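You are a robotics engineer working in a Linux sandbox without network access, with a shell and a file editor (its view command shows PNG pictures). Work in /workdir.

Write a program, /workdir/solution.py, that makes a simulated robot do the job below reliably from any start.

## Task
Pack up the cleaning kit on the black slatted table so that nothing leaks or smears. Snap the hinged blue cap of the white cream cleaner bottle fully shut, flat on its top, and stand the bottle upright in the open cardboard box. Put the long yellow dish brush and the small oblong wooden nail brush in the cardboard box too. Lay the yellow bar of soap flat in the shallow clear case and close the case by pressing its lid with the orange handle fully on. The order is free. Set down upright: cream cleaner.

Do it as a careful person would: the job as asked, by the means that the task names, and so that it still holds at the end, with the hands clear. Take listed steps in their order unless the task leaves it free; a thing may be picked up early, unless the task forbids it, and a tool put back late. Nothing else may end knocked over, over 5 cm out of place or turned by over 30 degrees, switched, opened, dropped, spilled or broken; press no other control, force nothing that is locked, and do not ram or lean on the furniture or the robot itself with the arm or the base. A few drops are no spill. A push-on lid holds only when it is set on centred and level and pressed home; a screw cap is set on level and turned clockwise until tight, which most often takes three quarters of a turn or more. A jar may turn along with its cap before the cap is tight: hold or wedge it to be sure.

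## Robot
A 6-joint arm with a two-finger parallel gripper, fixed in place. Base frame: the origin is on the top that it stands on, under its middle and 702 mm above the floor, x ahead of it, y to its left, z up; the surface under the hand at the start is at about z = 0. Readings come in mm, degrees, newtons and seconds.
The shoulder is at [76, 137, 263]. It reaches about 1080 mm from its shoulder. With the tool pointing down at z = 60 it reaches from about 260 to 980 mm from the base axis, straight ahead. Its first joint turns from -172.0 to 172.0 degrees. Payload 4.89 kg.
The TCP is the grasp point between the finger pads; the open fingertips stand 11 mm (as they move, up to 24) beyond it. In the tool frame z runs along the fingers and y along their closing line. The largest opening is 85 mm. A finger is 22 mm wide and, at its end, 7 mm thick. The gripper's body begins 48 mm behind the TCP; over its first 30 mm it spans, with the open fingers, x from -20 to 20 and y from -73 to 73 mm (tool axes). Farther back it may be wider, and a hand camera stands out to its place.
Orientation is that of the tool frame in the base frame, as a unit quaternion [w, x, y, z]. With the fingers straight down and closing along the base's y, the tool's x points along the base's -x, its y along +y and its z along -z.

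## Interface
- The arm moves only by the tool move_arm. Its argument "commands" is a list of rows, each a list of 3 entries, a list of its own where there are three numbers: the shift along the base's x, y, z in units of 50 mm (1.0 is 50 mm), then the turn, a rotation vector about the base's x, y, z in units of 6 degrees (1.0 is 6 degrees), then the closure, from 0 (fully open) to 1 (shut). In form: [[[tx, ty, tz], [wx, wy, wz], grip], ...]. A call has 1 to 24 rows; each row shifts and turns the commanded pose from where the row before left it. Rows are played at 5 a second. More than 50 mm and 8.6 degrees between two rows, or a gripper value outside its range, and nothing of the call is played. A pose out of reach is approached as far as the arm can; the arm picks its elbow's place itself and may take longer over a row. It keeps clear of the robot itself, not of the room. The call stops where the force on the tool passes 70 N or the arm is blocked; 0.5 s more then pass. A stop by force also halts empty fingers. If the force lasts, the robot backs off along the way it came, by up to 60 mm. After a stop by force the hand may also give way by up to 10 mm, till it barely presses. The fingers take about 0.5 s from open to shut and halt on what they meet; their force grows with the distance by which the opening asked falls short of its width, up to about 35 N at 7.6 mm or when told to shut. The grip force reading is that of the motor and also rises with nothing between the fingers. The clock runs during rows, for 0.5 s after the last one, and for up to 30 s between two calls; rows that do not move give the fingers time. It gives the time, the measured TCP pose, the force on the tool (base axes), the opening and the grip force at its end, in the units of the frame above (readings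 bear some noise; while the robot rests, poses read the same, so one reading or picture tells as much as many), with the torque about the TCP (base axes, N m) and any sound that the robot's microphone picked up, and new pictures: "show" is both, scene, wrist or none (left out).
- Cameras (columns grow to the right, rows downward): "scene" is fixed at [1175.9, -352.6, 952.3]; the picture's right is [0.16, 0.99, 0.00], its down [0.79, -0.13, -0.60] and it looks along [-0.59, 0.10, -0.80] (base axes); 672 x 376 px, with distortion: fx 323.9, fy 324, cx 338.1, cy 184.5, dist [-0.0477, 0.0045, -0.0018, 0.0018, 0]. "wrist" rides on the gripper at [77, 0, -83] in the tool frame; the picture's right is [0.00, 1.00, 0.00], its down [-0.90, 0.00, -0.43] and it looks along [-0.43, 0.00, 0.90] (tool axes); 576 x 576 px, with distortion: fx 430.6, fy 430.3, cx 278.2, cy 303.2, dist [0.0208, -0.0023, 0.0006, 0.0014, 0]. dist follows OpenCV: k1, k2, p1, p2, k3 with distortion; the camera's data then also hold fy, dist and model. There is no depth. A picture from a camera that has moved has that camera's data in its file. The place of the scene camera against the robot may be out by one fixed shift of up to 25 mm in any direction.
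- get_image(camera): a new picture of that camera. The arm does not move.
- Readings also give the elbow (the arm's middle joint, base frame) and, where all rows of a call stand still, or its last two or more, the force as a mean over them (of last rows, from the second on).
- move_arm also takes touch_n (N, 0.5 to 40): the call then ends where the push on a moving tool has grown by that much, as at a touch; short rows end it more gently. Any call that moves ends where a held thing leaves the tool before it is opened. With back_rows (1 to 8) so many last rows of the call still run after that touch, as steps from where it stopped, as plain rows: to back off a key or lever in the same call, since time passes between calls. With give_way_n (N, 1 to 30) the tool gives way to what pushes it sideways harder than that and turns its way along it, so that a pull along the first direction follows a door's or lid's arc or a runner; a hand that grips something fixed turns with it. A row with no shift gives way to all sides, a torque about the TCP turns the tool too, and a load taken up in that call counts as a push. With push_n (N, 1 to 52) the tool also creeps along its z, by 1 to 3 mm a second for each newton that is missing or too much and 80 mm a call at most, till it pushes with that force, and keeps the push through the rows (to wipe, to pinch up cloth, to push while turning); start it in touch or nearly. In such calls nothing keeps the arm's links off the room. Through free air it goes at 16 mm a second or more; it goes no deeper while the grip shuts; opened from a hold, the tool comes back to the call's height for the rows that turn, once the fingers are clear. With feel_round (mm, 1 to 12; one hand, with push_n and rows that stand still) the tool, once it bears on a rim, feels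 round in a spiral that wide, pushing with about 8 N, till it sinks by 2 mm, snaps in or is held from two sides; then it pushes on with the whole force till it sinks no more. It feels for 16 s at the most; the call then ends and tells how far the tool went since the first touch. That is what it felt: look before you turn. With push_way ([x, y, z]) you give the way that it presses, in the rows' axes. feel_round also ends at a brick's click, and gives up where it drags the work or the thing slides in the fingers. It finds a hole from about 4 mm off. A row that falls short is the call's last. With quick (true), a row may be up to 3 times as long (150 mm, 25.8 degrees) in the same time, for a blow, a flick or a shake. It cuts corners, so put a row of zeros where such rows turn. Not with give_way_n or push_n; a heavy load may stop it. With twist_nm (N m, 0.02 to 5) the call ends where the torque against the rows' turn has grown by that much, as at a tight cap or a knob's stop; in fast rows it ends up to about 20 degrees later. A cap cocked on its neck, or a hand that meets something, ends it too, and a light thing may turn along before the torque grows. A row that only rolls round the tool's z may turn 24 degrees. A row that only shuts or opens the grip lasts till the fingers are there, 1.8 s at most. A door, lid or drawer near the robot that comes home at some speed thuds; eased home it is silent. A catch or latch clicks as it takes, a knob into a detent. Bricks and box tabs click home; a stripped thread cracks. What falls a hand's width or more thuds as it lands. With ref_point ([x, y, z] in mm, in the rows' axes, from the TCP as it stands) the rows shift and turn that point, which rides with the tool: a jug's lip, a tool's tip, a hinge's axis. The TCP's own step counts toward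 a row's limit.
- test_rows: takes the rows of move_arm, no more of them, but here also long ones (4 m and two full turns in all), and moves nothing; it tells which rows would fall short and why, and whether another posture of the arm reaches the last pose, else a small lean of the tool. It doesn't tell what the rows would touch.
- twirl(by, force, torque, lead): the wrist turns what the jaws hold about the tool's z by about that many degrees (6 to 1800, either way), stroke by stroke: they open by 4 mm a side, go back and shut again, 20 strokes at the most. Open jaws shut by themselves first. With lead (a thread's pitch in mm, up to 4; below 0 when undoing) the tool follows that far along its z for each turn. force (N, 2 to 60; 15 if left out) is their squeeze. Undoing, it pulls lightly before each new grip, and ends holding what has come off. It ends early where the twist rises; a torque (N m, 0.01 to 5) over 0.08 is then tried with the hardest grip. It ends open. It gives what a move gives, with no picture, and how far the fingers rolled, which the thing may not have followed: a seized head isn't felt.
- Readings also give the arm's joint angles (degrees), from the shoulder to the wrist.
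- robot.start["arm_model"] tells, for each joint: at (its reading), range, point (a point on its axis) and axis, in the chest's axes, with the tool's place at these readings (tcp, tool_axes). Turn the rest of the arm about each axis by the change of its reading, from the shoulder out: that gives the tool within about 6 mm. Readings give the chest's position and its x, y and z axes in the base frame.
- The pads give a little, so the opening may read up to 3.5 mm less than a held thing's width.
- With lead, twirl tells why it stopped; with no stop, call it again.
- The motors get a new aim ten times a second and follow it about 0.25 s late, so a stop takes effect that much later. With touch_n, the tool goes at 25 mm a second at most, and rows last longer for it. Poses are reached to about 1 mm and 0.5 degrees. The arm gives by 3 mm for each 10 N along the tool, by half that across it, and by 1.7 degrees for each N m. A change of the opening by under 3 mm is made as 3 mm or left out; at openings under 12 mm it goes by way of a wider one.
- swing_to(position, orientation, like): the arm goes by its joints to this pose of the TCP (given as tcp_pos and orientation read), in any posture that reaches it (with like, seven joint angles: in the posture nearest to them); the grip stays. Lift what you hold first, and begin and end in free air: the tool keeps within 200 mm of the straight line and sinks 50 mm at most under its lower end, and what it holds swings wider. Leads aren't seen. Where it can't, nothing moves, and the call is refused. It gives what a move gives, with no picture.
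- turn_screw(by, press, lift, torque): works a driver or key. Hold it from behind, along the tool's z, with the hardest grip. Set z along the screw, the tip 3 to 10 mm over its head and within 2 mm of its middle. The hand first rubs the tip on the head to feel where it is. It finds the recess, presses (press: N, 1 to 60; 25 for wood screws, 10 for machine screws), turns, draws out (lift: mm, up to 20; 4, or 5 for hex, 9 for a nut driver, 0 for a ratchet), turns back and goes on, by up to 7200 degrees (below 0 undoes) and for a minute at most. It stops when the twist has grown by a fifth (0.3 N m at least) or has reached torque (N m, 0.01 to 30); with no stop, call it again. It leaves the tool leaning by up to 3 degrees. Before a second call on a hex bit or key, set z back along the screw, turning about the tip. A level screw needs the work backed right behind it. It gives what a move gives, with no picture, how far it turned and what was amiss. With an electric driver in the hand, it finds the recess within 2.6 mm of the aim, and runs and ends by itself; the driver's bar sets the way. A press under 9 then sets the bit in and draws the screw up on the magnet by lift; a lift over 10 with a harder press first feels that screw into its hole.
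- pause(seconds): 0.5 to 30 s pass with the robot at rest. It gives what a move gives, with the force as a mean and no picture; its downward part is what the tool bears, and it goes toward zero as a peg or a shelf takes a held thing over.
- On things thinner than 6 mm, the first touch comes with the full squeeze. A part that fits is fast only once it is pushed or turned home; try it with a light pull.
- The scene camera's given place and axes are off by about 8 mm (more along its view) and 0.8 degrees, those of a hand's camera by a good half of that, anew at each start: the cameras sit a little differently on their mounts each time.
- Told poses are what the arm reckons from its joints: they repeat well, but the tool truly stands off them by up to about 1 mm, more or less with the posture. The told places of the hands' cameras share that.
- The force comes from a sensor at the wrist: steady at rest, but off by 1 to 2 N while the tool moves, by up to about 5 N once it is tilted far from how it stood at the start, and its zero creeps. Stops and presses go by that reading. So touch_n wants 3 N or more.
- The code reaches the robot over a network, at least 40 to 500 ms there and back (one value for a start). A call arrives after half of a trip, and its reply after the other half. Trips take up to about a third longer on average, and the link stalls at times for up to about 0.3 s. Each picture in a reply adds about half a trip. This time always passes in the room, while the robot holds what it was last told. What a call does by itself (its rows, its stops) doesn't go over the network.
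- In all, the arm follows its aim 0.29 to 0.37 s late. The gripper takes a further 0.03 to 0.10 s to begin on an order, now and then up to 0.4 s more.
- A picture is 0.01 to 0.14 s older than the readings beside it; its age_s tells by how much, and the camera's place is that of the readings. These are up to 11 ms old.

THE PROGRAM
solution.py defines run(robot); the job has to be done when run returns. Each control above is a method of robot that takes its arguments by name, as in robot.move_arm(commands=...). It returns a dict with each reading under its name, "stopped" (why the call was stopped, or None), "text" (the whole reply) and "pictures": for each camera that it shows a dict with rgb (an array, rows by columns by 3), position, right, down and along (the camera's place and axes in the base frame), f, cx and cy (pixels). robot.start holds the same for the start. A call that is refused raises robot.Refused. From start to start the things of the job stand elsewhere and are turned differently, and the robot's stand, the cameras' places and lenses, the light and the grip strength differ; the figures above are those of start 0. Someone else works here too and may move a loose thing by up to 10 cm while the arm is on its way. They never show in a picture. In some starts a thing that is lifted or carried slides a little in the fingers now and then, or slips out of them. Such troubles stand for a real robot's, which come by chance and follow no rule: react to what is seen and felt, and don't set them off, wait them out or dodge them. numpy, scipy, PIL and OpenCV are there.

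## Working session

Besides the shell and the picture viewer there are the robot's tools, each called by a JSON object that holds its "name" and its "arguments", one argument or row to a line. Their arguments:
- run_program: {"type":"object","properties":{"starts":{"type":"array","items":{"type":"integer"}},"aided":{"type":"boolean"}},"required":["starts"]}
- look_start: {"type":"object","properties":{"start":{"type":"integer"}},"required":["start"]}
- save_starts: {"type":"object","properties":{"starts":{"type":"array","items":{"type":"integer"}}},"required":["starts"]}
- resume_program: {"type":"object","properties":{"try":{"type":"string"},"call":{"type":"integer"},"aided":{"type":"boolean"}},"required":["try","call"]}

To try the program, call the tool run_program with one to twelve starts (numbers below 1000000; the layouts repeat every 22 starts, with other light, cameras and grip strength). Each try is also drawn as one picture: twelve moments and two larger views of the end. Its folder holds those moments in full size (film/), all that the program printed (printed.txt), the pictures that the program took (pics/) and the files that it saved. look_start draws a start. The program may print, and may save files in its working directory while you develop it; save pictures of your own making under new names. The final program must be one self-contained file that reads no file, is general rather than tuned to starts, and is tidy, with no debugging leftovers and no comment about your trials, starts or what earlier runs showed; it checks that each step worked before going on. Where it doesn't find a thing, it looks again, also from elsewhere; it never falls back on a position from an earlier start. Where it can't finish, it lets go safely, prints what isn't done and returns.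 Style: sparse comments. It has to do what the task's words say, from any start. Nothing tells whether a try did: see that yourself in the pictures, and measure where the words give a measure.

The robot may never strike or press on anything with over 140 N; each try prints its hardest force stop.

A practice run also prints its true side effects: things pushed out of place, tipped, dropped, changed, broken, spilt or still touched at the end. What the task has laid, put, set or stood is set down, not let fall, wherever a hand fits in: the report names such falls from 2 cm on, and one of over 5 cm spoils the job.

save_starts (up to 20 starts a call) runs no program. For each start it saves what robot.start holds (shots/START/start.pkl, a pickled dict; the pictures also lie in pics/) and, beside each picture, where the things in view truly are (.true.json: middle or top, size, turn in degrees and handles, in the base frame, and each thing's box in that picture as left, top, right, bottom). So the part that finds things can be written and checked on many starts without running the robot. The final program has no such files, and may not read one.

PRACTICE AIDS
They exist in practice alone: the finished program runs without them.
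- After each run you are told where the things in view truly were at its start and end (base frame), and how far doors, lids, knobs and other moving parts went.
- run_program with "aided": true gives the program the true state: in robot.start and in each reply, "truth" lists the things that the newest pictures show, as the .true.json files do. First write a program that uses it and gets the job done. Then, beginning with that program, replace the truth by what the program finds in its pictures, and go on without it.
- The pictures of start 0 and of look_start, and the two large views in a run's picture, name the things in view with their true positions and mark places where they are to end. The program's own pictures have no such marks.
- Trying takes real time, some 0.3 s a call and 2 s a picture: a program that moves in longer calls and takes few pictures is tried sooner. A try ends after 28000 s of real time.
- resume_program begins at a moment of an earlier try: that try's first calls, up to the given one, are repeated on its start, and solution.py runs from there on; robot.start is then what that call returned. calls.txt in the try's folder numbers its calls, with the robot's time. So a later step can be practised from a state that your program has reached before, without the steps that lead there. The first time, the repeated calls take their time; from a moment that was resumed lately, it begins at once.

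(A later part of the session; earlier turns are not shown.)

View /workdir/w/sheet.png

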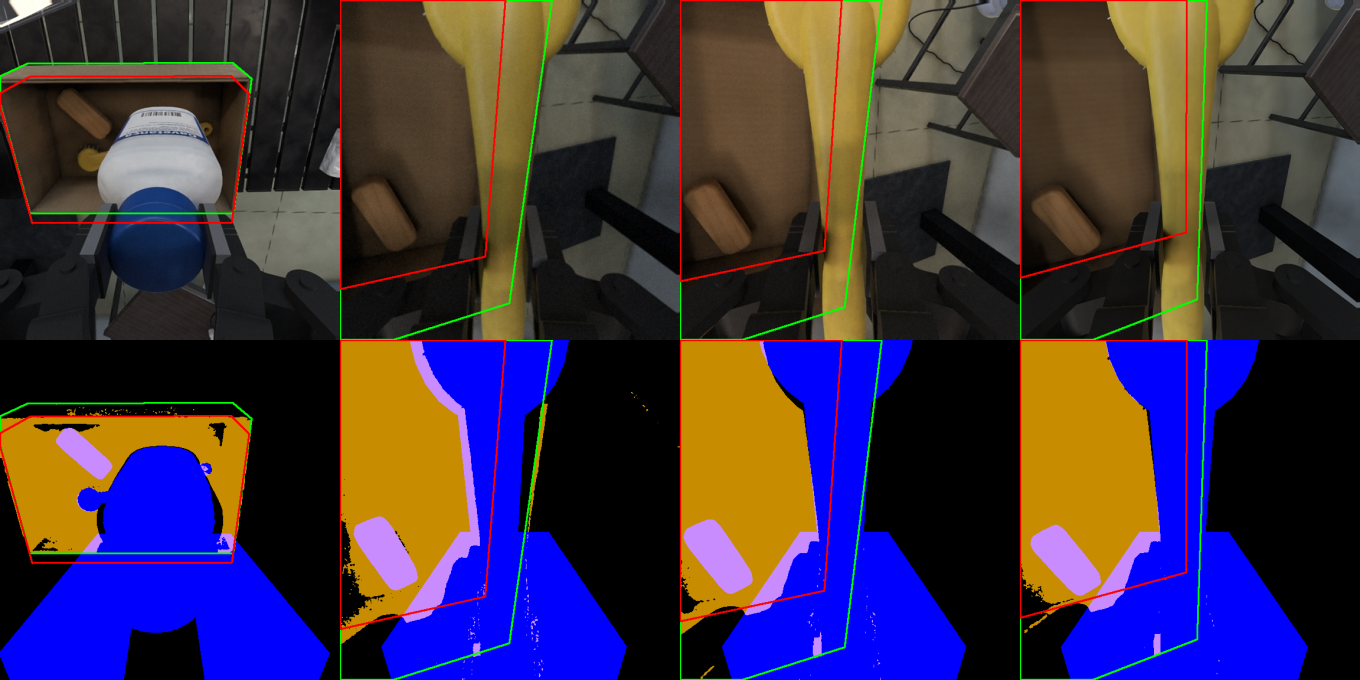

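```bash
cd /workdir/w && wc -l p?.py && cat p1.py p2.py
```

```text
  312 p1.py
  164 p2.py
  376 p3.py
  243 p4.py
  491 p5.py
 1586 total
"""Packs up the cleaning kit with the wrist camera, touch and sound.

Lengths are in mm, angles in degrees, forces in N, all in the base frame.
A pose is [x, y, z, yaw, pitch, roll]; with all angles 0 the fingers point down.
"""
import contextlib
import itertools
import math
from dataclasses import dataclass, replace

import cv2
import numpy as np
from scipy import ndimage
from scipy.optimize import least_squares, minimize
from scipy.spatial.transform import Rotation

UP = np.array([0.0, 0.0, 1.0])
DOWN = np.diag([-1.0, 1.0, -1.0])
SHOULDER = np.array([60.0, 0.0, 263.0])
UPPER_ARM, FOREARM, SIDE_STEP, WRIST_LINK, HAND = 425.0, 392.0, 134.0, 100.0, 242.0
CAMERA_AT = np.array([77.0, 0.0, -83.0])
CAMERA_TILT = 25.5


class Setback(Exception):
    """A step did not work out and may be tried again."""


# ---------------------------------------------------------------- geometry

def heading(yaw):
    return np.array([math.cos(math.radians(yaw)), math.sin(math.radians(yaw)), 0.0])


def bearing(v):
    return math.degrees(math.atan2(v[1], v[0]))


def wrap(angle, period=360.0):
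    return (angle + period / 2) % period - period / 2


def apart(a, b):
    return math.hypot(a[0] - b[0], a[1] - b[1])


def turned(yaw, pitch=0.0, roll=0.0):
    (a, b, _), (c, d, _), (e, f, _) = heading(yaw), heading(pitch), heading(roll)
    return np.array([[a * c, a * d * f - b * e, a * d * e + b * f], [b * c, b * d * f + a * e, b * d * e - a * f], [-d, c * f, c * e]])


def tool_axes(poses):
    return Rotation.from_euler("ZYX", np.asarray(poses, float)[..., 3:], degrees=True).as_matrix() @ DOWN


def unwound(poses):
    """The poses, each with its yaw on the turn of the last joint that is in range."""
    arm = posture(poses)
    poses[:, 3] += 360 * np.round((arm["first"] - arm["last"] - poses[:, 3]) / 360)
    return poses


def make_pose(point, yaw, pitch=0.0, roll=0.0):
    return unwound(np.array([[*point, yaw, pitch, roll]], float))[0]


def poses_from(points, axes):
    return unwound(np.column_stack([points, Rotation.from_matrix(axes @ DOWN).as_euler("ZYX", degrees=True)]))


def shifted(pose, by):
    return pose + np.array([*by, 0, 0, 0], float)


def at_height(pose, z):
    return shifted(pose, [0, 0, z - pose[2]])


def posture(poses):
    """Elbow-up inverse kinematics; slack is how far the poses lie inside the arm's reach."""
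    axes = tool_axes(poses)
    z = axes[:, :, 2]
    wrist = poses[:, :3] - HAND * z
    out = wrist - SHOULDER
    radius = np.maximum(np.hypot(out[:, 0], out[:, 1]), SIDE_STEP)
    first = np.arctan2(out[:, 1], out[:, 0]) - np.arcsin(SIDE_STEP / radius)
    ahead = np.stack([np.cos(first), np.sin(first), 0 * first], 1)
    left = np.cross(UP, ahead)
    link = np.cross(left, z)
    swing = np.linalg.norm(link, axis=1)
    link /= np.maximum(swing, 1e-6)[:, None]
    knuckle = wrist + WRIST_LINK * link
    s, h = ((knuckle - SHOULDER) * ahead).sum(1), knuckle[:, 2] - SHOULDER[2]
    span = np.hypot(s, h)
    rise = np.arctan2(h, s) + np.arccos(np.clip(
        (span ** 2 + UPPER_ARM ** 2 - FOREARM ** 2) / (2 * span * UPPER_ARM + 1e-6), -1, 1))
    elbow = SHOULDER + UPPER_ARM * (ahead * np.cos(rise)[:, None] + UP * np.sin(rise)[:, None])
    x = axes[:, :, 0]
    last = np.degrees(np.arctan2((np.cross(link, x) * z).sum(1), (link * x).sum(1)))
    slack = np.min([UPPER_ARM + FOREARM - 6 - span, s - 125, 3 * (169 - abs(last)), 300 * (swing - 0.3)], 0)
    return dict(axes=axes, wrist=wrist, knuckle=knuckle, fore=knuckle - SIDE_STEP * left, elbow=elbow,
                first=np.degrees(first), last=last, slack=slack)


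def between(a, b, shares):
    """Poses from a to b; long ways go round the base."""
    shares = np.asarray(shares, float)
    poses = a + (b - a) * shares[:, None]
    if apart(a, b) > 150:
        ra, rb = apart(a, SHOULDER), apart(b, SHOULDER)
        ta, tb = bearing(a[:3] - SHOULDER), bearing(b[:3] - SHOULDER)
        r, t = ra + (rb - ra) * shares, np.radians(ta + (tb - ta) * shares)
        poses[:, 0], poses[:, 1] = SHOULDER[0] + r * np.cos(t), SHOULDER[1] + r * np.sin(t)
    return poses


def sampled(waypoints, step=20.0):
    parts = [np.array(waypoints[:1])]
    for a, b in zip(waypoints, waypoints[1:]):
        n = 1 + int(max(np.linalg.norm(b[:3] - a[:3]), 2.5 * np.abs(b[3:] - a[3:]).max()) / step)
        parts.append(between(a, b, np.arange(1, n + 1) / n))
    return np.concatenate(parts)


def fingertip(opening):
    """How far the fingertips stand beyond the TCP."""
    return float(np.interp(opening, [0, 17, 38, 60, 85], [24.1, 24.4, 22.7, 19.0, 11.0]))


def hand_balls(opening):
    """Balls [x, y, z, radius] in the tool frame that cover the gripper and its camera."""
    half, tip = opening / 2, fingertip(opening)
    balls = [[0, 0, z, 39] for z in range(-240, -90, 30)]
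    balls += [[0, 0, -70, 24], [80, 0, -92, 22], [80, 0, -114, 22], [50, 0, -120, 16], [-42, 0, -85, 22]]
    for side in (-1, 1):
        balls += [[x, side * (half + 3), tip - back, 5] for x in (-7, 7) for back in (5, 15, 27)]
        balls += [[0, side * y, z, 19] for y, z in ((half + 12, tip - 48), (half / 2 + 34, tip - 68), (46 + half / 6, -72))]
    return np.array(balls, float)


def block(centre, yaw, size, bottom, top):
    """An upright obstacle: [x, y, z, yaw, half length, half width, half height]."""
    return [centre[0], centre[1], (bottom + top) / 2, yaw, size[0] / 2, size[1] / 2, (top - bottom) / 2]


STAND = [block((10, -35), 0, (276, 352), 62, 102), block((-90, -168), 0, (56, 56), 100, 1400),
         block((60, 0), 0, (150, 150), 0, 330)]


def gaps(points, radii, blocks, far=100.0):
    """Least distance, up to `far`, from the balls (poses x balls x 3) to each block, for each pose."""
    least = np.full((len(points), len(blocks) + 1), far)
    points = points.astype(np.float32)
    low, high = points.min(0) - radii[:, None] - far, points.max(0) + radii[:, None] + far
    for k, (x, y, z, yaw, *half) in enumerate(blocks):
        c, s, _ = heading(yaw)
        extent = np.array([abs(c) * half[0] + abs(s) * half[1], abs(s) * half[0] + abs(c) * half[1], half[2]])
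        near = ((low < [x, y, z] + extent) & (high > [x, y, z] - extent)).all(1)
        if near.any():
            dx, dy, dz = (points[:, near, i] - np.float32(v) for i, v in enumerate((x, y, z)))
            a, b, h = abs(c * dx + s * dy) - half[0], abs(c * dy - s * dx) - half[1], abs(dz) - half[2]
            distance = np.sqrt(np.maximum(a, 0) ** 2 + np.maximum(b, 0) ** 2 + np.maximum(h, 0) ** 2)
            distance += np.minimum(np.maximum(np.maximum(a, b), h), 0)
            least[:, k] = np.minimum((distance - radii[near]).min(1), far)
    return least


def clearances(poses, balls, blocks, far=100.0):
    """For each pose, the room between each block and the arm with its tool-frame balls; last, the reach to spare."""
    poses = np.atleast_2d(poses)
    arm = posture(poses)
    links = [arm[a] + (arm[b] - arm[a]) * t
             for a, b, n in (("wrist", "knuckle", 3), ("knuckle", "fore", 4), ("fore", "elbow", 9))
             for t in np.arange(1, n + 1) / n]
    points = np.concatenate([poses[:, None, :3] + balls[:, :3] @ arm["axes"].transpose(0, 2, 1), np.stack(links, 1)], 1)
    room = gaps(points, np.concatenate([balls[:, 3], np.full(len(links), 43.0)]), blocks, far)
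    room[:, -1] = np.where(arm["slack"] < 0, arm["slack"] - 50, far)
    return room


def drawn_in(pose):
    """The pose, moved along the line to the base just as far as the arm's reach asks."""
    out = heading(bearing(pose[:3] - SHOULDER)) * (1 if apart(pose, SHOULDER) > 550 else -1)
    tries = np.array([shifted(pose, -out * d) for d in range(0, 400, 10)])
    return tries[np.argmax(posture(tries)["slack"] > 3)]


def route(start, goal, balls, blocks, lowest):
    """The lowest way up, across and down that keeps clear, most so of tall things, and its least room."""
    margins = [80 if 150 < b[2] + b[6] < 300 else 25 for b in blocks] + [0]
    need = np.minimum(margins, clearances(np.array([start, goal]), balls, blocks).min(0) - 2)
    best = None
    for height, inward in itertools.product(range(0, 400, 20), (0, 60)):
        ends = [at_height(p, max(p[2], lowest + height)) for p in (start, goal)]
        ends = [drawn_in(shifted(p, -inward * (apart(p, SHOULDER) > 600) * heading(bearing(p[:3] - SHOULDER)))) for p in ends]
        way = [p for p, o in zip(ends, (start, goal)) if np.abs(p - o).max() > 0.1] + [goal]
        room = clearances(sampled([start] + way), balls, blocks).min(0)
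        lack = np.maximum(need - room, 0).sum() + 5 * np.maximum(np.minimum(need, 12) - room, 0).sum()
        if best is None or lack < best[0] - 3:
            best = lack, way, (room - np.minimum(need, 0)).min()
        if lack < 1:
            break
    return best[1:]


# ---------------------------------------------------------------- motion

class Arm:
    def __init__(self, robot):
        self.robot = robot
        self.closure = 0.0
        self.loaded = False
        self.sounds = ""
        self.read(robot.start)

    def read(self, reply):
        self.reply = reply
        w, x, y, z = reply["orientation"]
        self.axes = Rotation.from_quat([x, y, z, w]).as_matrix()
        self.pose = poses_from([reply["tcp_pos"]], self.axes[None])[0]
        self.point = self.pose[:3]
        self.opening = reply["opening"]
        self.stopped = reply["stopped"]
        self.sounds += "".join(line for line in reply["text"].split("\n") if line.startswith("heard"))

    def play(self, steps, show="none", **options):
        """Plays steps [shift in mm, turn in degrees] until one of them is stopped."""
        rows = [[[float(v) / 50 for v in s[:3]], [float(v) / 6 for v in s[3:]], self.closure] for s in steps]
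        while rows:
            now, rows = rows[:24], rows[24:]
            try:
                self.read(self.robot.move_arm(commands=now, show="none" if rows else show, **options))
            except self.robot.Refused as refusal:
                raise Setback(f"a move was refused ({refusal})") from refusal
            if self.loaded and self.opening < 3:
                raise Setback("it slipped out of the fingers")
            if self.stopped:
                return False
        return True

    def rest(self, rows=1, **options):
        self.play([np.zeros(6)] * rows, **options)

    def steps(self, waypoints, speed, ease):
        poses = [self.pose]
        for goal in waypoints:
            start = poses[-1]
            line = between(start, goal, np.linspace(0, 1, 9))
            length = 8 * np.linalg.norm(np.diff(line[:, :3], axis=0), axis=1).max()
            n = max(1, math.ceil(max(length, 5.8 * np.abs(goal[3:] - start[3:]).sum()) / speed))
            pace = [0.3, 0.7] + [1.0] * (n - 2) + [0.7, 0.3] if ease and n > 1 else [1.0] * n
            poses += list(between(start, goal, np.cumsum(pace) / sum(pace)))
        poses = np.array(poses)
        axes = tool_axes(poses)
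        turns = Rotation.from_matrix(axes[1:] @ axes[:-1].transpose(0, 2, 1)).as_rotvec(degrees=True)
        return list(np.hstack([np.diff(poses[:, :3], axis=0), turns]))

    def move(self, *waypoints, speed=47.0, rest=0, **options):
        """Goes through the poses at up to `speed` mm a row; a stop on the way is a setback."""
        steps = self.steps(waypoints, speed, ease=speed > 10) + [np.zeros(6)] * rest
        if not self.play(steps, **options):
            raise Setback(self.stopped)

    def lift(self, height, speed=14.0, **options):
        self.move(drawn_in(shifted(self.pose, height * UP)), speed=speed, **options)

    def settle(self, pose):
        """Takes out what is left between the pose reached and the pose wanted."""
        for _ in range(3):
            if np.linalg.norm(pose[:3] - self.point) < 0.5 and np.abs(pose[3:] - self.pose[3:]).max() < 0.25:
                break
            self.move(pose, speed=5.0, rest=1)

    def feel(self, *waypoints, force=3.0, speed=2.0):
        """Creeps through the poses and tells whether it touched something."""
        if self.play(self.steps(waypoints, speed, ease=False), touch_n=force):
            return False
        if "force" not in self.stopped:
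            raise Setback(self.stopped)
        return True

    def set_opening(self, width):
        self.loaded = False
        self.closure = float(np.interp(width, [0, 17.2, 25.6, 37.9, 60.1, 85.3], [1, 0.8, 0.7, 0.55, 0.3, 0]))
        self.rest(2)

    def release(self, play):
        """Eases the grip before it opens, so that nothing is flung aside."""
        width = self.opening
        for more in (-3.5, -0.5, 3, play) if width > 16 else (play,):
            self.set_opening(width + more)

    def push(self):
        """The mean upward force on the resting tool."""
        self.rest(3)
        return (self.reply.get("mean force") or self.reply["wrist_force"])[2]

    def snapped(self):
        return "snap" in self.sounds or "click" in self.sounds

    def press(self, most=55.0):
        """Pushes down from a light touch until something snaps home, and comes back to a light touch."""
        start, zero, depth = self.pose, self.push(), 0.0
        for _ in range(24):
            home = self.snapped()
            if not self.play([np.array([0, 0, -2.0, 0, 0, 0]), np.zeros(6)]):
                break
            depth += 2
            if home or self.reply["wrist_force"][2] - zero > most:
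                break
        self.play([np.array([0, 0, min(depth, 30) / 4, 0, 0, 0])] * 4 + [np.zeros(6)])
        self.feel(shifted(start, -9 * UP), speed=1.0)

# ---------------------------------------------------------------- camera

# hue from, hue to, least saturation, least chroma
COLOURS = dict(yellow=(40, 64, 0.3, 30), brown=(18, 42, 0.25, 7), wood=(22, 40, 0.27, 24),
               blue=(203, 245, 0.26, 16), orange=(-12, 22, 0.5, 45))


def disc(diameter):
    return cv2.getStructuringElement(cv2.MORPH_ELLIPSE, (int(diameter) | 1,) * 2)


class View:
    """A wrist picture, freed of distortion, with the camera's corrected place."""

    def __init__(self, reply, eye):
        picture = reply["pictures"]["wrist"]
        self.eye = eye
        self.told_at = np.array(picture["position"], float)
        self.told_axes = Rotation.from_matrix(np.array([picture[k] for k in ("right", "down", "along")]).T).as_matrix()
        self.focal = np.array([picture["f"], picture.get("fy", picture["f"])], float)
        self.middle = np.array([picture["cx"], picture["cy"]], float)
        lens = np.array([[self.focal[0], 0, self.middle[0]], [0, self.focal[1], self.middle[1]], [0, 0, 1]])
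        rgb = np.ascontiguousarray(picture["rgb"], np.uint8)
        maps = cv2.initUndistortRectifyMap(lens, np.array(picture.get("dist", np.zeros(5)), float), None, lens,
                                           rgb.shape[1::-1], cv2.CV_32FC1)
        self.rgb = cv2.remap(rgb, *maps, cv2.INTER_CUBIC, borderMode=cv2.BORDER_REPLICATE)
        self.free = self.beside_fingers(reply["opening"])
        self.features = None
        self.update()

    def update(self):
        self.at = self.told_at + self.told_axes @ self.eye.mount[:3]
        self.axes = self.told_axes @ Rotation.from_rotvec(self.eye.mount[3:], degrees=True).as_matrix()
        self.masks = {}

    def beside_fingers(self, opening):
        free = np.ones(self.rgb.shape[:2], np.uint8)
        half, tip, tilt = opening / 2, fingertip(opening), math.radians(CAMERA_TILT)
        axes = np.array([[0, 1, 0], [-math.cos(tilt), 0, -math.sin(tilt)], [-math.sin(tilt), 0, math.cos(tilt)]]).T
        profile = ((half - 5, tip + 5), (half + 13, tip + 5), (half - 5, tip - 60), (half + 24, tip - 60))
        for side in (-1, 1):
            q = (np.array([[x, side * y, z] for x in (-16, 16) for y, z in profile]) - CAMERA_AT) @ axes
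            pixels = q[:, :2] / q[:, 2:] * self.focal + self.middle
            cv2.fillConvexPoly(free, cv2.convexHull(pixels.astype(np.int32)), 0)
        return free

    def balanced(self, blur=0.9):
        return cv2.GaussianBlur((self.rgb * self.eye.gain).astype(np.float32), (0, 0), blur)

    def surround(self, image, width):
        """The image without the bright patches on the table that are narrower than `width`."""
        small = cv2.resize(image, None, fx=0.25, fy=0.25, interpolation=cv2.INTER_AREA)
        small = cv2.morphologyEx(small, cv2.MORPH_OPEN, disc(0.25 * width * self.focal[0] / max(self.at[2] - 40, 80)))
        return cv2.resize(small, image.shape[::-1])

    def mask(self, colour):
        if colour not in self.masks:
            hue, saturation, value = cv2.split(cv2.cvtColor(self.balanced(), cv2.COLOR_RGB2HSV))
            if colour == "white":
                mask = (saturation < 0.2) & (value > 70) | (self.mask("blue") > 0)
            else:
                low, high, least, chroma = COLOURS[colour]
                # close up, the wood is seen at a glancing angle and looks pale
                pale = np.clip(self.at[2] / 330, 0.4, 1) if colour == "wood" else 1.0
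                mask = ((hue - low) % 360 < high - low) & (saturation > least * pale) & (saturation * value > chroma * pale)
                if colour == "yellow":
                    mask |= (self.rgb[..., :2].min(2) > 225) & (abs(hue - 60) < 25) & (saturation > 0.13)
                if colour == "wood":
                    mask &= value > 1.25 * self.surround(value, 55)
            self.masks[colour] = mask.astype(np.uint8)
        return self.masks[colour]

    def project(self, points):
        q = (np.asarray(points, float) - self.at) @ self.axes
        return q[..., :2] / np.maximum(q[..., 2:], 10.0) * self.focal + self.middle

    def sight(self, pixels):
        """Lines of sight in the camera's own axes."""
        return np.column_stack([(pixels - self.middle) / self.focal, np.ones(len(pixels))])

    def silhouette(self, parts):
        """The pixels that convex parts, each given by its corners, cover."""
        canvas = np.zeros(self.free.shape, np.uint8)
        for part in parts:
            cv2.fillConvexPoly(canvas, cv2.convexHull(np.rint(self.project(part) * 16).astype(np.int32)), 1, shift=4)
        return canvas

    def beside(self, hidden):
        return self.free & (1 - self.silhouette(hidden))

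    def sample(self, image, usable, points):
        """The image's values where a grid of points appears, and whether they are usable."""
        pixels = self.project(points).astype(np.float32)
        return (cv2.remap(np.asarray(image, np.float32), pixels, None, cv2.INTER_LINEAR),
                cv2.remap(usable, pixels, None, cv2.INTER_NEAREST) > 0)


def crossing(at_a, ray_a, at_b, ray_b):
    """By how much pairs of rays miss each other, and how far along each they come closest."""
    normal = np.cross(ray_a, ray_b)
    size = np.linalg.norm(normal, axis=1) + 1e-9
    normal, gap = normal / size[:, None], at_b - at_a
    return ((gap * normal).sum(1), (np.cross(gap, ray_b) * normal).sum(1) / size,
            (np.cross(gap, ray_a) * normal).sum(1) / size)


class Eye:
    """The wrist camera's colour balance and its error of mounting, both learnt from its own pictures."""

    def __init__(self):
        self.mount = np.zeros(6)
        self.gain = np.ones(3)
        self.views = []
        self.pairs = []

    def take(self, reply):
        self.views.append(View(reply, self))
        return self.views[-1]

    def balance(self):
        pixels = np.concatenate([v.rgb[::4, ::4].reshape(-1, 3) for v in self.views]).astype(float)
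        low, high = np.percentile(pixels.sum(1), [15, 50])
        table = pixels[(pixels.sum(1) >= low) & (pixels.sum(1) <= high)].mean(0)
        self.gain = 32 / np.maximum(table, 8)

    def match(self, a, b):
        if len(a.features[0]) < 2 or len(b.features[0]) < 2 or np.linalg.norm(a.at - b.at) < 60:
            return
        distance = np.sqrt(np.maximum(2 - 2 * a.features[1] @ b.features[1].T, 0))
        nearest, two = distance.argmin(1), np.partition(distance, 1, axis=1)
        sure = (two[:, 0] < 0.8 * two[:, 1]) & (distance.argmin(0)[nearest] == np.arange(len(nearest)))
        sight_a, sight_b = a.sight(a.features[0][sure, :2]), b.sight(b.features[0][nearest[sure], :2])
        miss, far_a, far_b = crossing(a.at, sight_a @ a.axes.T, b.at, sight_b @ b.axes.T)
        z = a.at[2] + far_a * (sight_a @ a.axes[2])
        doubt = np.hypot(0.4, np.hypot(far_a, far_b) / 860 * np.maximum(1, a.features[0][sure, 2] / 4))
        for k in np.flatnonzero((abs(miss) < 20 + 0.02 * far_a) & (np.minimum(far_a, far_b) > 80) & (abs(z + 260) < 540)):
            self.pairs.append((a.told_at, a.told_axes, sight_a[k], b.told_at, b.told_axes, sight_b[k], doubt[k]))

    def calibrate(self):
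        """Finds the mounting with which the rays to features seen twice meet."""
        sift = cv2.SIFT_create(nfeatures=1500, contrastThreshold=0.015, enable_precise_upscale=True)
        for k, view in enumerate(self.views):
            if view.features is None:
                grey = 255 * (cv2.cvtColor(view.rgb, cv2.COLOR_RGB2GRAY) / 255) ** 0.7
                spots, codes = sift.detectAndCompute(grey.astype(np.uint8), view.free)
                codes = np.sqrt(codes / np.maximum(codes.sum(1, keepdims=True), 1)) if spots else None
                view.features = np.array([[*s.pt, s.size] for s in spots]), codes
                for other in self.views[:k][:30]:
                    self.match(other, view)
        if len(self.pairs) > 40:
            at_a, axes_a, sight_a, at_b, axes_b, sight_b, doubt = map(np.array, zip(*self.pairs))

            def errors(mount, scale):
                turn = Rotation.from_rotvec(mount[3:], degrees=True).as_matrix()
                miss = crossing(at_a + axes_a @ mount[:3], np.einsum("nij,nj->ni", axes_a @ turn, sight_a),
                                at_b + axes_b @ mount[:3], np.einsum("nij,nj->ni", axes_b @ turn, sight_b))[0] / doubt
                return np.append(np.sign(miss) * scale * np.sqrt(np.log1p((miss / scale) ** 2)),
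                                 mount / [4, 4, 6, 0.4, 0.4, 0.4])

            for scale in (6, 3, 1.5, 1):
                self.mount = least_squares(errors, self.mount, x_scale=[1, 1, 1, 0.1, 0.1, 0.1], args=(scale,)).x
        for view in self.views:
            view.update()
```

```bash
cd /workdir/w && cat p3.py
```

```text
# ---------------------------------------------------------------- the things

BOX_INSIDE, BOX_OUTSIDE, BOX_FLOOR, BOX_TOP = (301, 181), (350, 230), 6.0, 130.0
CASE_SIZE, CASE_CORNER, CASE_FLOOR, CASE_TOP = (265, 155), 28.0, 4.0, 34.0
BOTTLE_SIZE, CAP_TOP, HINGE, FLIP_THICKNESS = (80, 46), 207.0, 19.5, 8.6
BAR, LID_TILT, PIVOT_ON_TABLE, PIVOT_ON_CASE = 26.2, 4.0, 14.0, 43.0
# level of the outline, its length, width, share of its rectangle and narrowest part that counts
LOOSE = {"soap": (15, 88, 58, 0.88, 26), "nail brush": (27, 97, 38, 0.92, 12), "dish brush": (20, 248, 45, 0.55, 7)}


@dataclass
class Spot:
    """Where a thing is; `swing` is the angle of the cap's flip lid or of the lid's handle."""
    x: float
    y: float
    yaw: float
    z: float = 0.0
    pitch: float = 0.0
    roll: float = 0.0
    swing: float = 0.0
    score: float = 0.0

    @staticmethod
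    def of(point, axes, swing=0.0):
        yaw = bearing(axes[:, 0])
        rest = turned(-yaw) @ axes
        return Spot(point[0], point[1], yaw, point[2], bearing([rest[0, 0], -rest[2, 0]]), bearing([rest[1, 1], -rest[1, 2]]), swing)

    @property
    def point(self):
        return np.array([self.x, self.y, self.z])

    @property
    def axes(self):
        return turned(self.yaw, self.pitch, self.roll)

    @property
    def tilt(self):
        return math.degrees(math.acos(np.clip(self.axes[2, 2], -1, 1)))

    def placed(self, points):
        return np.asarray(points, float) @ self.axes.T + self.point

    def local(self, points):
        return (np.asarray(points, float) - self.point) @ self.axes

    def nudged(self, frame, x=0.0, y=0.0, z=0.0, yaw=0.0, pitch=0.0, roll=0.0, swing=0.0):
        """The spot, shifted along and turned about the axes of another."""
        axes = frame.axes
        turn = axes @ turned(yaw, pitch, roll) @ axes.T
        return Spot.of(frame.point + axes @ [x, y, z] + turn @ (self.point - frame.point), turn @ self.axes, self.swing + swing)


def ring(a, b, z, squareness=2.0):
    t = np.linspace(0, 2 * np.pi, 24, endpoint=False)
    x, y = (np.sign(v) * np.abs(v) ** (2 / squareness) for v in (np.cos(t), np.sin(t)))
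    return np.column_stack([a * x, b * y, np.full(len(t), z)])


def tube(*joints):
    """Convex pieces along a chain of balls [x, y, z, radius]."""
    ball = np.array([p for p in itertools.product((-1, 0, 1), repeat=3) if any(p)], float)
    ball /= np.linalg.norm(ball, axis=1, keepdims=True)
    return [np.vstack([ball * a[3] + a[:3], ball * b[3] + b[:3]]) for a, b in zip(joints, joints[1:])]


def cuboid(size, bottom, top):
    return np.array([[x * size[0] / 2, y * size[1] / 2, z] for x in (-1, 1) for y in (-1, 1) for z in (bottom, top)])


# The bottle's yaw points from its hinge across the cap, the dish brush's to its head.
# The lid's origin lies between the pivots of its handle, whose bar is on the -y side.
SHAPES = {
    "soap": ("yellow", [np.vstack([ring(39, 22, 1, 3), ring(43, 28, 10, 3.5), ring(43, 28, 20, 3.5), ring(39, 22, 29, 3)])]),
    "nail brush": ("wood", [np.vstack([ring(47, 18, 21, 6), ring(47, 18, 31, 6), ring(44, 15, 34, 6)])]),
    "dish brush": ("yellow", tube([-115, 0, 6, 12], [-50, 0, 13, 12.5], [20, 0, 28, 8.5], [88, 0, 33, 10])
                   + [np.vstack([ring(20.5, 20.5, 23), ring(20.5, 20.5, 34)]) + [97, 0, 0]]),
    "bottle": ("blue", [np.vstack([ring(20, 20, 188), ring(20, 20, CAP_TOP - 1)])]),
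    "body": ("white", [np.vstack([ring(22, 39, 5, 2.5), ring(23, 40, 100, 2.5), ring(22, 35, 150, 2.5), ring(20, 21, 186)])]),
    "box": ("brown", [np.vstack([cuboid((312, 192), 0, BOX_TOP), cuboid((344, 186), 45, 45), cuboid((304, 224), 45, 45)])]),
    "lid": ("orange", tube(*[[x, y, 0, 4.8] for x, y in zip((-90, -79, -66, -42, 42, 66, 79, 90), (0, 0, -19, -BAR, -BAR, -19, 0, 0))])
            + [cuboid((8, 18), -5, 5) + [x, 0, 0] for x in (-93.5, 93.5)]),
}
# pitch, roll and height with which a fallen thing may rest on the table; pitches and rolls with which it may lean
RESTS = {"soap": [(0, 0, 0)], "nail brush": [(0, 0, 0), (0, 90, 18), (0, 180, 34)], "dish brush": [(0, 0, 0)],
         "bottle": [(0, 0, 0), (90, 0, 23), (0, 90, 40)], "lid": []}
LEANS = {"soap": [[(0, 0), (25, 0), (0, 30)], [(0, 75)]],
         "nail brush": [[(pitch, roll) for pitch in (0, -30, 30)] for roll in (0, 90)],
         "dish brush": [[(pitch, roll) for pitch in (0, -20, 20, -40, 40)] for roll in (0, 90, 180, 270)],
         "bottle": [[(tilt, 0) for tilt in (0, 30, 60, 90)], [(0, tilt) for tilt in (30, 60, 90)]],
         "lid": [[(pitch, roll) for pitch in (0, -8, 8)] for roll in (0, -45, -90)]}
FLIP_LID = np.vstack([ring(20, 20, 0), ring(20, 20, FLIP_THICKNESS)]) + [HINGE, 0, 0]
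BOX_WALLS = [np.vstack([cuboid((12, 196), 0, BOX_TOP + 2) + [154, 0, 0], cuboid((24, 196), 45, 45) + [166, 0, 0]]),
             np.vstack([cuboid((316, 12), 0, BOX_TOP + 2) + [0, 94, 0], cuboid((316, 24), 45, 45) + [0, 106, 0]])]


def parts_of(name, spot):
    """The convex parts of the thing that have its colour."""
    parts = SHAPES[name][1]
    if name == "bottle":
        parts = parts + [FLIP_LID @ turned(0, -spot.swing).T + [-HINGE, 0, CAP_TOP]]
    axes = spot.axes @ turned(0, 0, -spot.swing * (name == "lid"))
    return [part @ axes.T + spot.point for part in parts]


def solids_of(name, spot):
    """The convex parts of the thing that hide what lies behind them."""
    if name == "lid":
        return [spot.placed(cuboid((278, 174), -14, 5))]
    if name == "box":
        return [spot.placed(wall * [side, side, 1]) for wall in BOX_WALLS for side in (-1, 1)]
    if name == "case":
        return []
    return parts_of(name, spot) + (parts_of("body", spot) if name == "bottle" else [])


# ---------------------------------------------------------------- finding them

def level_grid(centre, reach, z, step):
    x, y = np.meshgrid(*[c + np.arange(-reach, reach + 0.01, step) for c in centre[:2]])
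    return np.dstack([x, y, np.full(x.shape, z)])


def fuse(views, layers, grid):
    """The mean over the views on a grid, and how many of them see each cell."""
    total = count = 0
    for view, layer in zip(views, layers):
        values, seen = view.sample(*layer, grid)
        total, count = total + values * seen, count + seen
    return total / np.maximum(count, 1), count


def colour_map(views, colour, grid, hidden=()):
    return fuse(views, [(v.mask(colour), v.beside(hidden)) for v in views], grid)


def blobs(mask, grid, least):
    """Each patch as a spot whose yaw points to its wider end, with its length, width and share of its rectangle."""
    step = grid[0, 1, 0] - grid[0, 0, 0]
    count, labels, stats, _ = cv2.connectedComponentsWithStats(mask.astype(np.uint8))
    for k in np.flatnonzero(stats[1:, cv2.CC_STAT_AREA] * step ** 2 > least) + 1:
        points = grid[labels == k]
        yaw = bearing(np.linalg.eigh(np.cov(points[:, :2].T))[1][:, 1])
        local = points @ turned(yaw)
        low, high = np.percentile(local, [0.2, 99.8], axis=0)
        length, width = (high - low + step)[:2]
        if (local[:, 0] < low[0] + 40).sum() > (local[:, 0] > high[0] - 40).sum():
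            facing = yaw + 180
        else:
            facing = yaw
        x, y, _ = turned(yaw) @ (low + high) / 2
        yield Spot(x, y, wrap(facing)), length, width, len(points) * step ** 2 / (length * width)


def agreement(name, views, spot, hidden=()):
    """The colour's share inside the thing's silhouettes less its share just outside them."""
    hit = area = halo = rim = 0
    for view in views:
        free, mask = view.beside(hidden), view.mask(SHAPES[name][0])
        shape = view.silhouette(parts_of(name, spot))
        around = (cv2.dilate(shape, disc(17)) - cv2.dilate(shape, disc(7))) & free
        hit, area = hit + np.count_nonzero(shape & free & mask), area + np.count_nonzero(shape & free)
        halo, rim = halo + np.count_nonzero(around & mask), rim + np.count_nonzero(around)
    return hit / area - halo / max(rim, 1) if area > 150 else 0.0


def coverage(names, views, hidden=()):
    """A function of a spot: the pixels of the right colour less those of a wrong one within the shapes' silhouettes."""
    layers = {name: [cv2.GaussianBlur((2.0 * v.mask(SHAPES[name][0]).astype(np.float32) - 1) * v.beside(hidden), (0, 0), 1.5)
                     * (0.4 if name == "body" else 1.0) for v in views] for name in names}

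    def covered(spot):
        total = 0.0
        for name in names:
            parts = parts_of(name, spot)
            for view, layer in zip(views, layers[name]):
                shape = view.silhouette(parts)
                total += cv2.mean(layer, shape)[0] * cv2.countNonZero(shape)
        return total

    return covered


def fit_shape(name, views, guesses, hidden=(), frame=None, also=(), **free):
    """Moves the best of the guesses until its silhouettes cover the colour; `free` gives the ways and first steps."""
    covered = coverage((name, *also), views, hidden)
    best, steps = max(guesses, key=covered), np.vstack([np.zeros(len(free)), np.diag(list(free.values()))])
    frame = frame or Spot(best.x, best.y, best.yaw, best.z)
    for scale in (1.0, -0.3):
        found = minimize(lambda p: -covered(best.nudged(frame, **dict(zip(free, p)))), steps[0], method="Nelder-Mead",
                         options=dict(initial_simplex=steps * scale, xatol=0.08, fatol=np.inf, maxfev=400)).x
        best = best.nudged(frame, **dict(zip(free, found)))
    return replace(best, score=agreement(name, views, best, hidden))


def best_of(spots, least):
    return max((s for s in spots if s.score > least), key=lambda s: s.score, default=None)


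def find_loose(name, views, centre, reach, hidden=(), floor=0.0):
    level, length, width, fill, thinnest = LOOSE[name]
    step = 1.0 if reach < 300 else 2.0
    grid = level_grid(centre, reach, floor + level, step)
    mask = (colour_map(views, SHAPES[name][0], grid, hidden)[0] > 0.45).astype(np.uint8)
    mask = cv2.morphologyEx(mask, cv2.MORPH_CLOSE, disc(6 / step))
    if name == "dish brush":
        mask &= 1 - cv2.dilate(cv2.morphologyEx(mask, cv2.MORPH_OPEN, disc(53 / step)), disc(12 / step))
    mask = cv2.morphologyEx(mask, cv2.MORPH_OPEN, disc(thinnest / step))
    return best_of([replace(s, z=floor, score=1 - 2 * abs(long / length - 1) - abs(wide / width - 1) - abs(share - fill))
                    for s, long, wide, share in blobs(mask, grid, 1200)], 0.2)


def find_box(views, centre, reach, hidden=()):
    grid = level_grid(centre, reach, BOX_TOP - 2, 4.0)
    mask = (colour_map(views, "brown", grid, hidden)[0] > 0.6).astype(np.uint8)
    patches = [s for s, *_ in blobs(cv2.morphologyEx(mask, cv2.MORPH_CLOSE, disc(13)), grid, 15000)]
    return best_of([fit_shape("box", views, [replace(s, yaw=s.yaw + d) for d in range(0, 180, 15)], hidden, x=15, y=15, yaw=6)
                    for s in patches], 0.55)


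def find_bottle(views, centre, reach, floor=0.0):
    grid = level_grid(centre, reach, floor + CAP_TOP - 4, 2.0)
    share, count = colour_map(views, "blue", grid)
    votes = cv2.GaussianBlur(((2 * share - 1) * count).astype(np.float32), (0, 0), 5)
    peaks = (votes == cv2.dilate(votes, disc(11))) & (votes > 0.1)
    found = []
    for x, y, _ in grid[peaks][np.argsort(-votes[peaks])][:3]:
        gaping = [Spot(x, y, yaw, floor, swing=swing) for yaw in range(0, 360, 20) for swing in (60, 110, 145)]
        found.append(fit_shape("bottle", views, gaping, x=4, y=4, yaw=12, swing=15))
        found.append(fit_shape("bottle", views, [Spot(x, y, 0, floor)], x=4, y=4))
    found = [s for s in found if s.score > 0.55 and (s.swing == 0 or 30 < s.swing < 160)]
    best = max(found, key=coverage(["bottle"], views), default=None)
    if best and best.swing == 0:
        body = fit_shape("body", views, [replace(best, yaw=yaw) for yaw in range(0, 180, 10)], parts_of("bottle", best), yaw=5)
        best.yaw = body.yaw
    return best


def find_lid(views, centre, reach, z=PIVOT_ON_TABLE, roll=-LID_TILT):
    grid = level_grid(centre, reach, z, 2.0)
    mask = cv2.dilate((colour_map(views, "orange", grid)[0] > 0.3).astype(np.uint8), disc(5))
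    found = []
    for patch, length, *_ in blobs(mask, grid, 1500):
        if 130 < length < 250:
            guesses = [Spot(*(patch.point + heading(yaw + 90) * 11 + heading(yaw) * along)[:2], yaw, z, roll=roll)
                       for yaw in (patch.yaw, patch.yaw + 180) for along in range(-40, 41, 8)]
            found.append(fit_shape("lid", views, guesses, x=3, y=3, yaw=2))
    return best_of(found, 0.55)


def find_fallen(name, views, centre, reach, hidden=()):
    """The thing in any attitude: its shape is tried wherever the views agree on its colour."""
    grids = np.array([level_grid(centre, reach, z, 4.0) for z in range(8, 220, 8)])
    share, count = colour_map(views, SHAPES[name][0], grids.reshape(-1, *grids.shape[2:]), hidden)
    votes = np.where((share > 0.6) & (count > 1), share ** 4, 0).reshape(grids.shape[:3])
    labels, count = ndimage.label(votes > 0, np.ones((3, 3, 3)))
    weights = np.bincount(labels.ravel(), votes.ravel(), count + 1)
    middle = np.vstack(parts_of(name, Spot(0, 0, 0))).mean(0)
    also, found = ("body",) * (name == "bottle"), []
    covered = coverage((name, *also), views, hidden)

    def guess(seed, attitudes):
        frames = [turned(yaw, pitch, roll) for yaw in range(0, 360, 12) for pitch, roll in attitudes]
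        return max((Spot.of(seed - axes @ middle, axes) for axes in frames), key=covered)

    for k in [k for k in np.argsort(-weights)[:3] if weights[k] > max(8, 0.1 * weights.max())]:
        seed = np.average(grids[labels == k], 0, votes[labels == k] ** 3)
        for *attitude, z in RESTS[name]:
            spot = fit_shape(name, views, [guess(seed, [attitude])], hidden, Spot(*seed[:2], 0), also, x=6, y=6, z=6, yaw=8)
            found.append((spot, 1.08 if -7 < spot.z - z < 13 else 1.0))
        for attitudes in LEANS[name]:
            first = guess(seed, attitudes)
            found.append((fit_shape(name, views, [first], hidden, Spot.of(seed, first.axes), also, x=8, y=5, z=8, yaw=8, pitch=8, roll=12), 1.0))
    return max((f for f in found if f[0].score > 0.35), key=lambda f: f[1] * covered(f[0]), default=[None])[0]


def lid_under(handle, yaw):
    """The lid under a handle that was fitted on its own; if that stands up, the lid is turned least from `yaw`."""
    roll = -LID_TILT * (handle.z < PIVOT_ON_TABLE + 6)
    both = [Spot.of(handle.point, handle.axes @ turned(0, flip)) for flip in (0, 180)]
    both = [replace(s, roll=roll, swing=wrap(roll - s.roll), score=handle.score) for s in both]
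    return min(both, key=lambda s: abs(wrap(s.yaw - yaw)) + 999 * (abs(s.swing - 45) > 80))


def find_held_lid(view, spot, tool):
    """The held lid, whose handle may have slid or rolled between the fingers."""
    bar = Spot.of(spot.placed(turned(0, 0, -spot.swing) @ [0, -BAR, 0]), turned(wrap(tool.yaw - spot.yaw, 180)) @ spot.axes)
    flat = Spot.of(bar.placed([0, BAR, 0]), bar.axes)
    guesses = [flat.nudged(bar, roll=-swing) for swing in range(0, 120, 15)]
    handle = fit_shape("lid", [view], guesses, (), bar, x=3, y=1, z=2, pitch=2, roll=6)
    x, y, _ = handle.point - tool.axes[:, 1] * tool.local(handle.placed([0, -BAR, 0]))[1]
    return Spot(x, y, bar.yaw, spot.z, handle.pitch, handle.roll + spot.swing, spot.swing, handle.score)


def case_rim():
    """Points round the case's rim and their inward normals."""
    a, b = CASE_SIZE[0] / 2 - CASE_CORNER, CASE_SIZE[1] / 2 - CASE_CORNER
    quarter = [(x, b, 90) for x in np.arange(1.0, a, 2)] + [(a, y, 0) for y in np.arange(1.0, b, 2)]
    quarter += [(a, b, t) for t in np.arange(5, 90, 10)]
    points = np.array([[x, y, CASE_TOP] + (CASE_CORNER - 0.2) * heading(t) for x, y, t in quarter])
    normals = -np.array([heading(t) for _, _, t in quarter])
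    signs = [(x, y, 1) for x in (-1, 1) for y in (-1, 1)]
    return np.vstack([points * s for s in signs]), np.vstack([normals * s for s in signs])


RIM, RIM_NORMALS = case_rim()


def faint_lines(view, hidden):
    """The blue channel's fine detail, and where it is free of glare and of the gaps between the slats."""
    red, _, blue = cv2.split(view.balanced(0.6))
    detail = blue - cv2.GaussianBlur(cv2.morphologyEx(blue, cv2.MORPH_OPEN, disc(13)), (0, 0), 8)
    bright = (cv2.morphologyEx(red, cv2.MORPH_TOPHAT, disc(13)) > 50) & (red > 0.92 * blue)
    bright |= red > 135
    bright = cv2.dilate(cv2.morphologyEx(bright.astype(np.uint8), cv2.MORPH_OPEN, np.ones((2, 2))), disc(5))
    return np.clip(detail, -30, 70), view.beside(hidden) & (1 - bright)


def rough_case(views, layers, centre, reach):
    step = 1.4
    grid = level_grid(centre, reach, CASE_TOP, step)
    detail, count = fuse(views, layers, grid)
    detail = np.where(count > 0, cv2.GaussianBlur(detail.astype(np.float32), (0, 0), 0.6), np.nan).astype(np.float32)
    middle, best = (len(grid) - 1) / 2, Spot(0, 0, 0, score=-1)
    for yaw in np.arange(0, 180, 2.0):
        spin = cv2.getRotationMatrix2D((middle, middle), yaw, 1)
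        image, score = cv2.warpAffine(detail, spin, detail.shape, borderValue=np.nan), 0
        for axis, side in itertools.product((0, 1), (-1, 1)):
            edge = np.nan_to_num(np.clip((image - np.roll(image, -2 * side, 1 - axis)) / 10, -1, 1))
            edge = cv2.blur(edge, (1, 9) if axis == 0 else (9, 1))
            span = int((CASE_SIZE[1 - axis] - 2 * CASE_CORNER) / step)
            edge = cv2.blur(cv2.dilate(edge, np.ones((1, 3) if axis == 0 else (3, 1))), (1, span) if axis == 0 else (span, 1))
            score = score + np.roll(edge, -side * round((CASE_SIZE[axis] / 2 - 0.7) / step), 1 - axis)
        _, top, _, cell = cv2.minMaxLoc(score)
        if top > best.score:
            x, y, _ = grid[0, 0] + step * (middle + turned(yaw) @ [cell[0] - middle, cell[1] - middle, 0])
            best = Spot(x, y, yaw, score=top)
    return best


def rim_contrast(views, layers, spot, outside, inside):
    """How much brighter it is just inside each point of the rim than outside, and which points are seen."""
    grid = spot.placed([RIM - outside * RIM_NORMALS, RIM + inside * RIM_NORMALS])
    values, seen = map(np.array, zip(*[v.sample(*layer, grid) for v, layer in zip(views, layers)]))
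    seen = seen.all(1)
    rise = np.tanh((values[:, 1] - values[:, 0]) / (10 * outside ** -0.7 + 6)) * seen
    return rise.sum(0) / np.maximum(seen.sum(0), 1), seen.any(0)


def fit_case(views, layers, rough):
    def contrast(pose, *spans):
        return rim_contrast(views, layers, Spot(*pose), *spans)

    pose = max(([rough.x + x, rough.y + y, rough.yaw + t] for x in (-2, 0, 2) for y in (-2, 0, 2) for t in (-1, 0, 1)),
               key=lambda p: contrast(p, 3.0, 1.2)[0].sum())
    for spans in ((3.0, 1.2), (0.9, 0.9)):
        pose = minimize(lambda p: -contrast(p, *spans)[0].sum(), pose, method="Nelder-Mead", options=dict(
            initial_simplex=np.vstack([pose, pose + np.diag([0.8, 0.8, 0.4])]), xatol=0.05, fatol=np.inf)).x
    line, seen = contrast(pose, 2.5, 1.1)
    sides = [line[seen & (RIM_NORMALS[:, k] * s > 0.7)] for k in (0, 1) for s in (-1, 1)]
    sides = sorted(side.sum() / max(len(side), 25) for side in sides)
    return Spot(*pose, score=(sides[0] + sides[1]) / 2)


def find_case(views, centre, reach, hidden=(), guess=None):
    """The clear case shows as little more than a thin bright line along its rim."""
    layers = [faint_lines(v, hidden) for v in views]
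    return best_of([fit_case(views, layers, rough) for rough in (rough_case(views, layers, centre, reach), guess) if rough], 0.38)


def rim_shows(view, case, hidden):
    """Whether what a near view shows of the case's rim lies where it should."""
    layers = [(2 * view.balanced(1.2)[..., 2], faint_lines(view, hidden)[1])]
    tries = [rim_contrast([view], layers, case.nudged(case, x, y), 2.5, 1.1) for x in range(-4, 5, 2) for y in range(-4, 5, 2)]
    return any(line.sum() >= 0.55 * seen.sum() for line, seen in tries)
```

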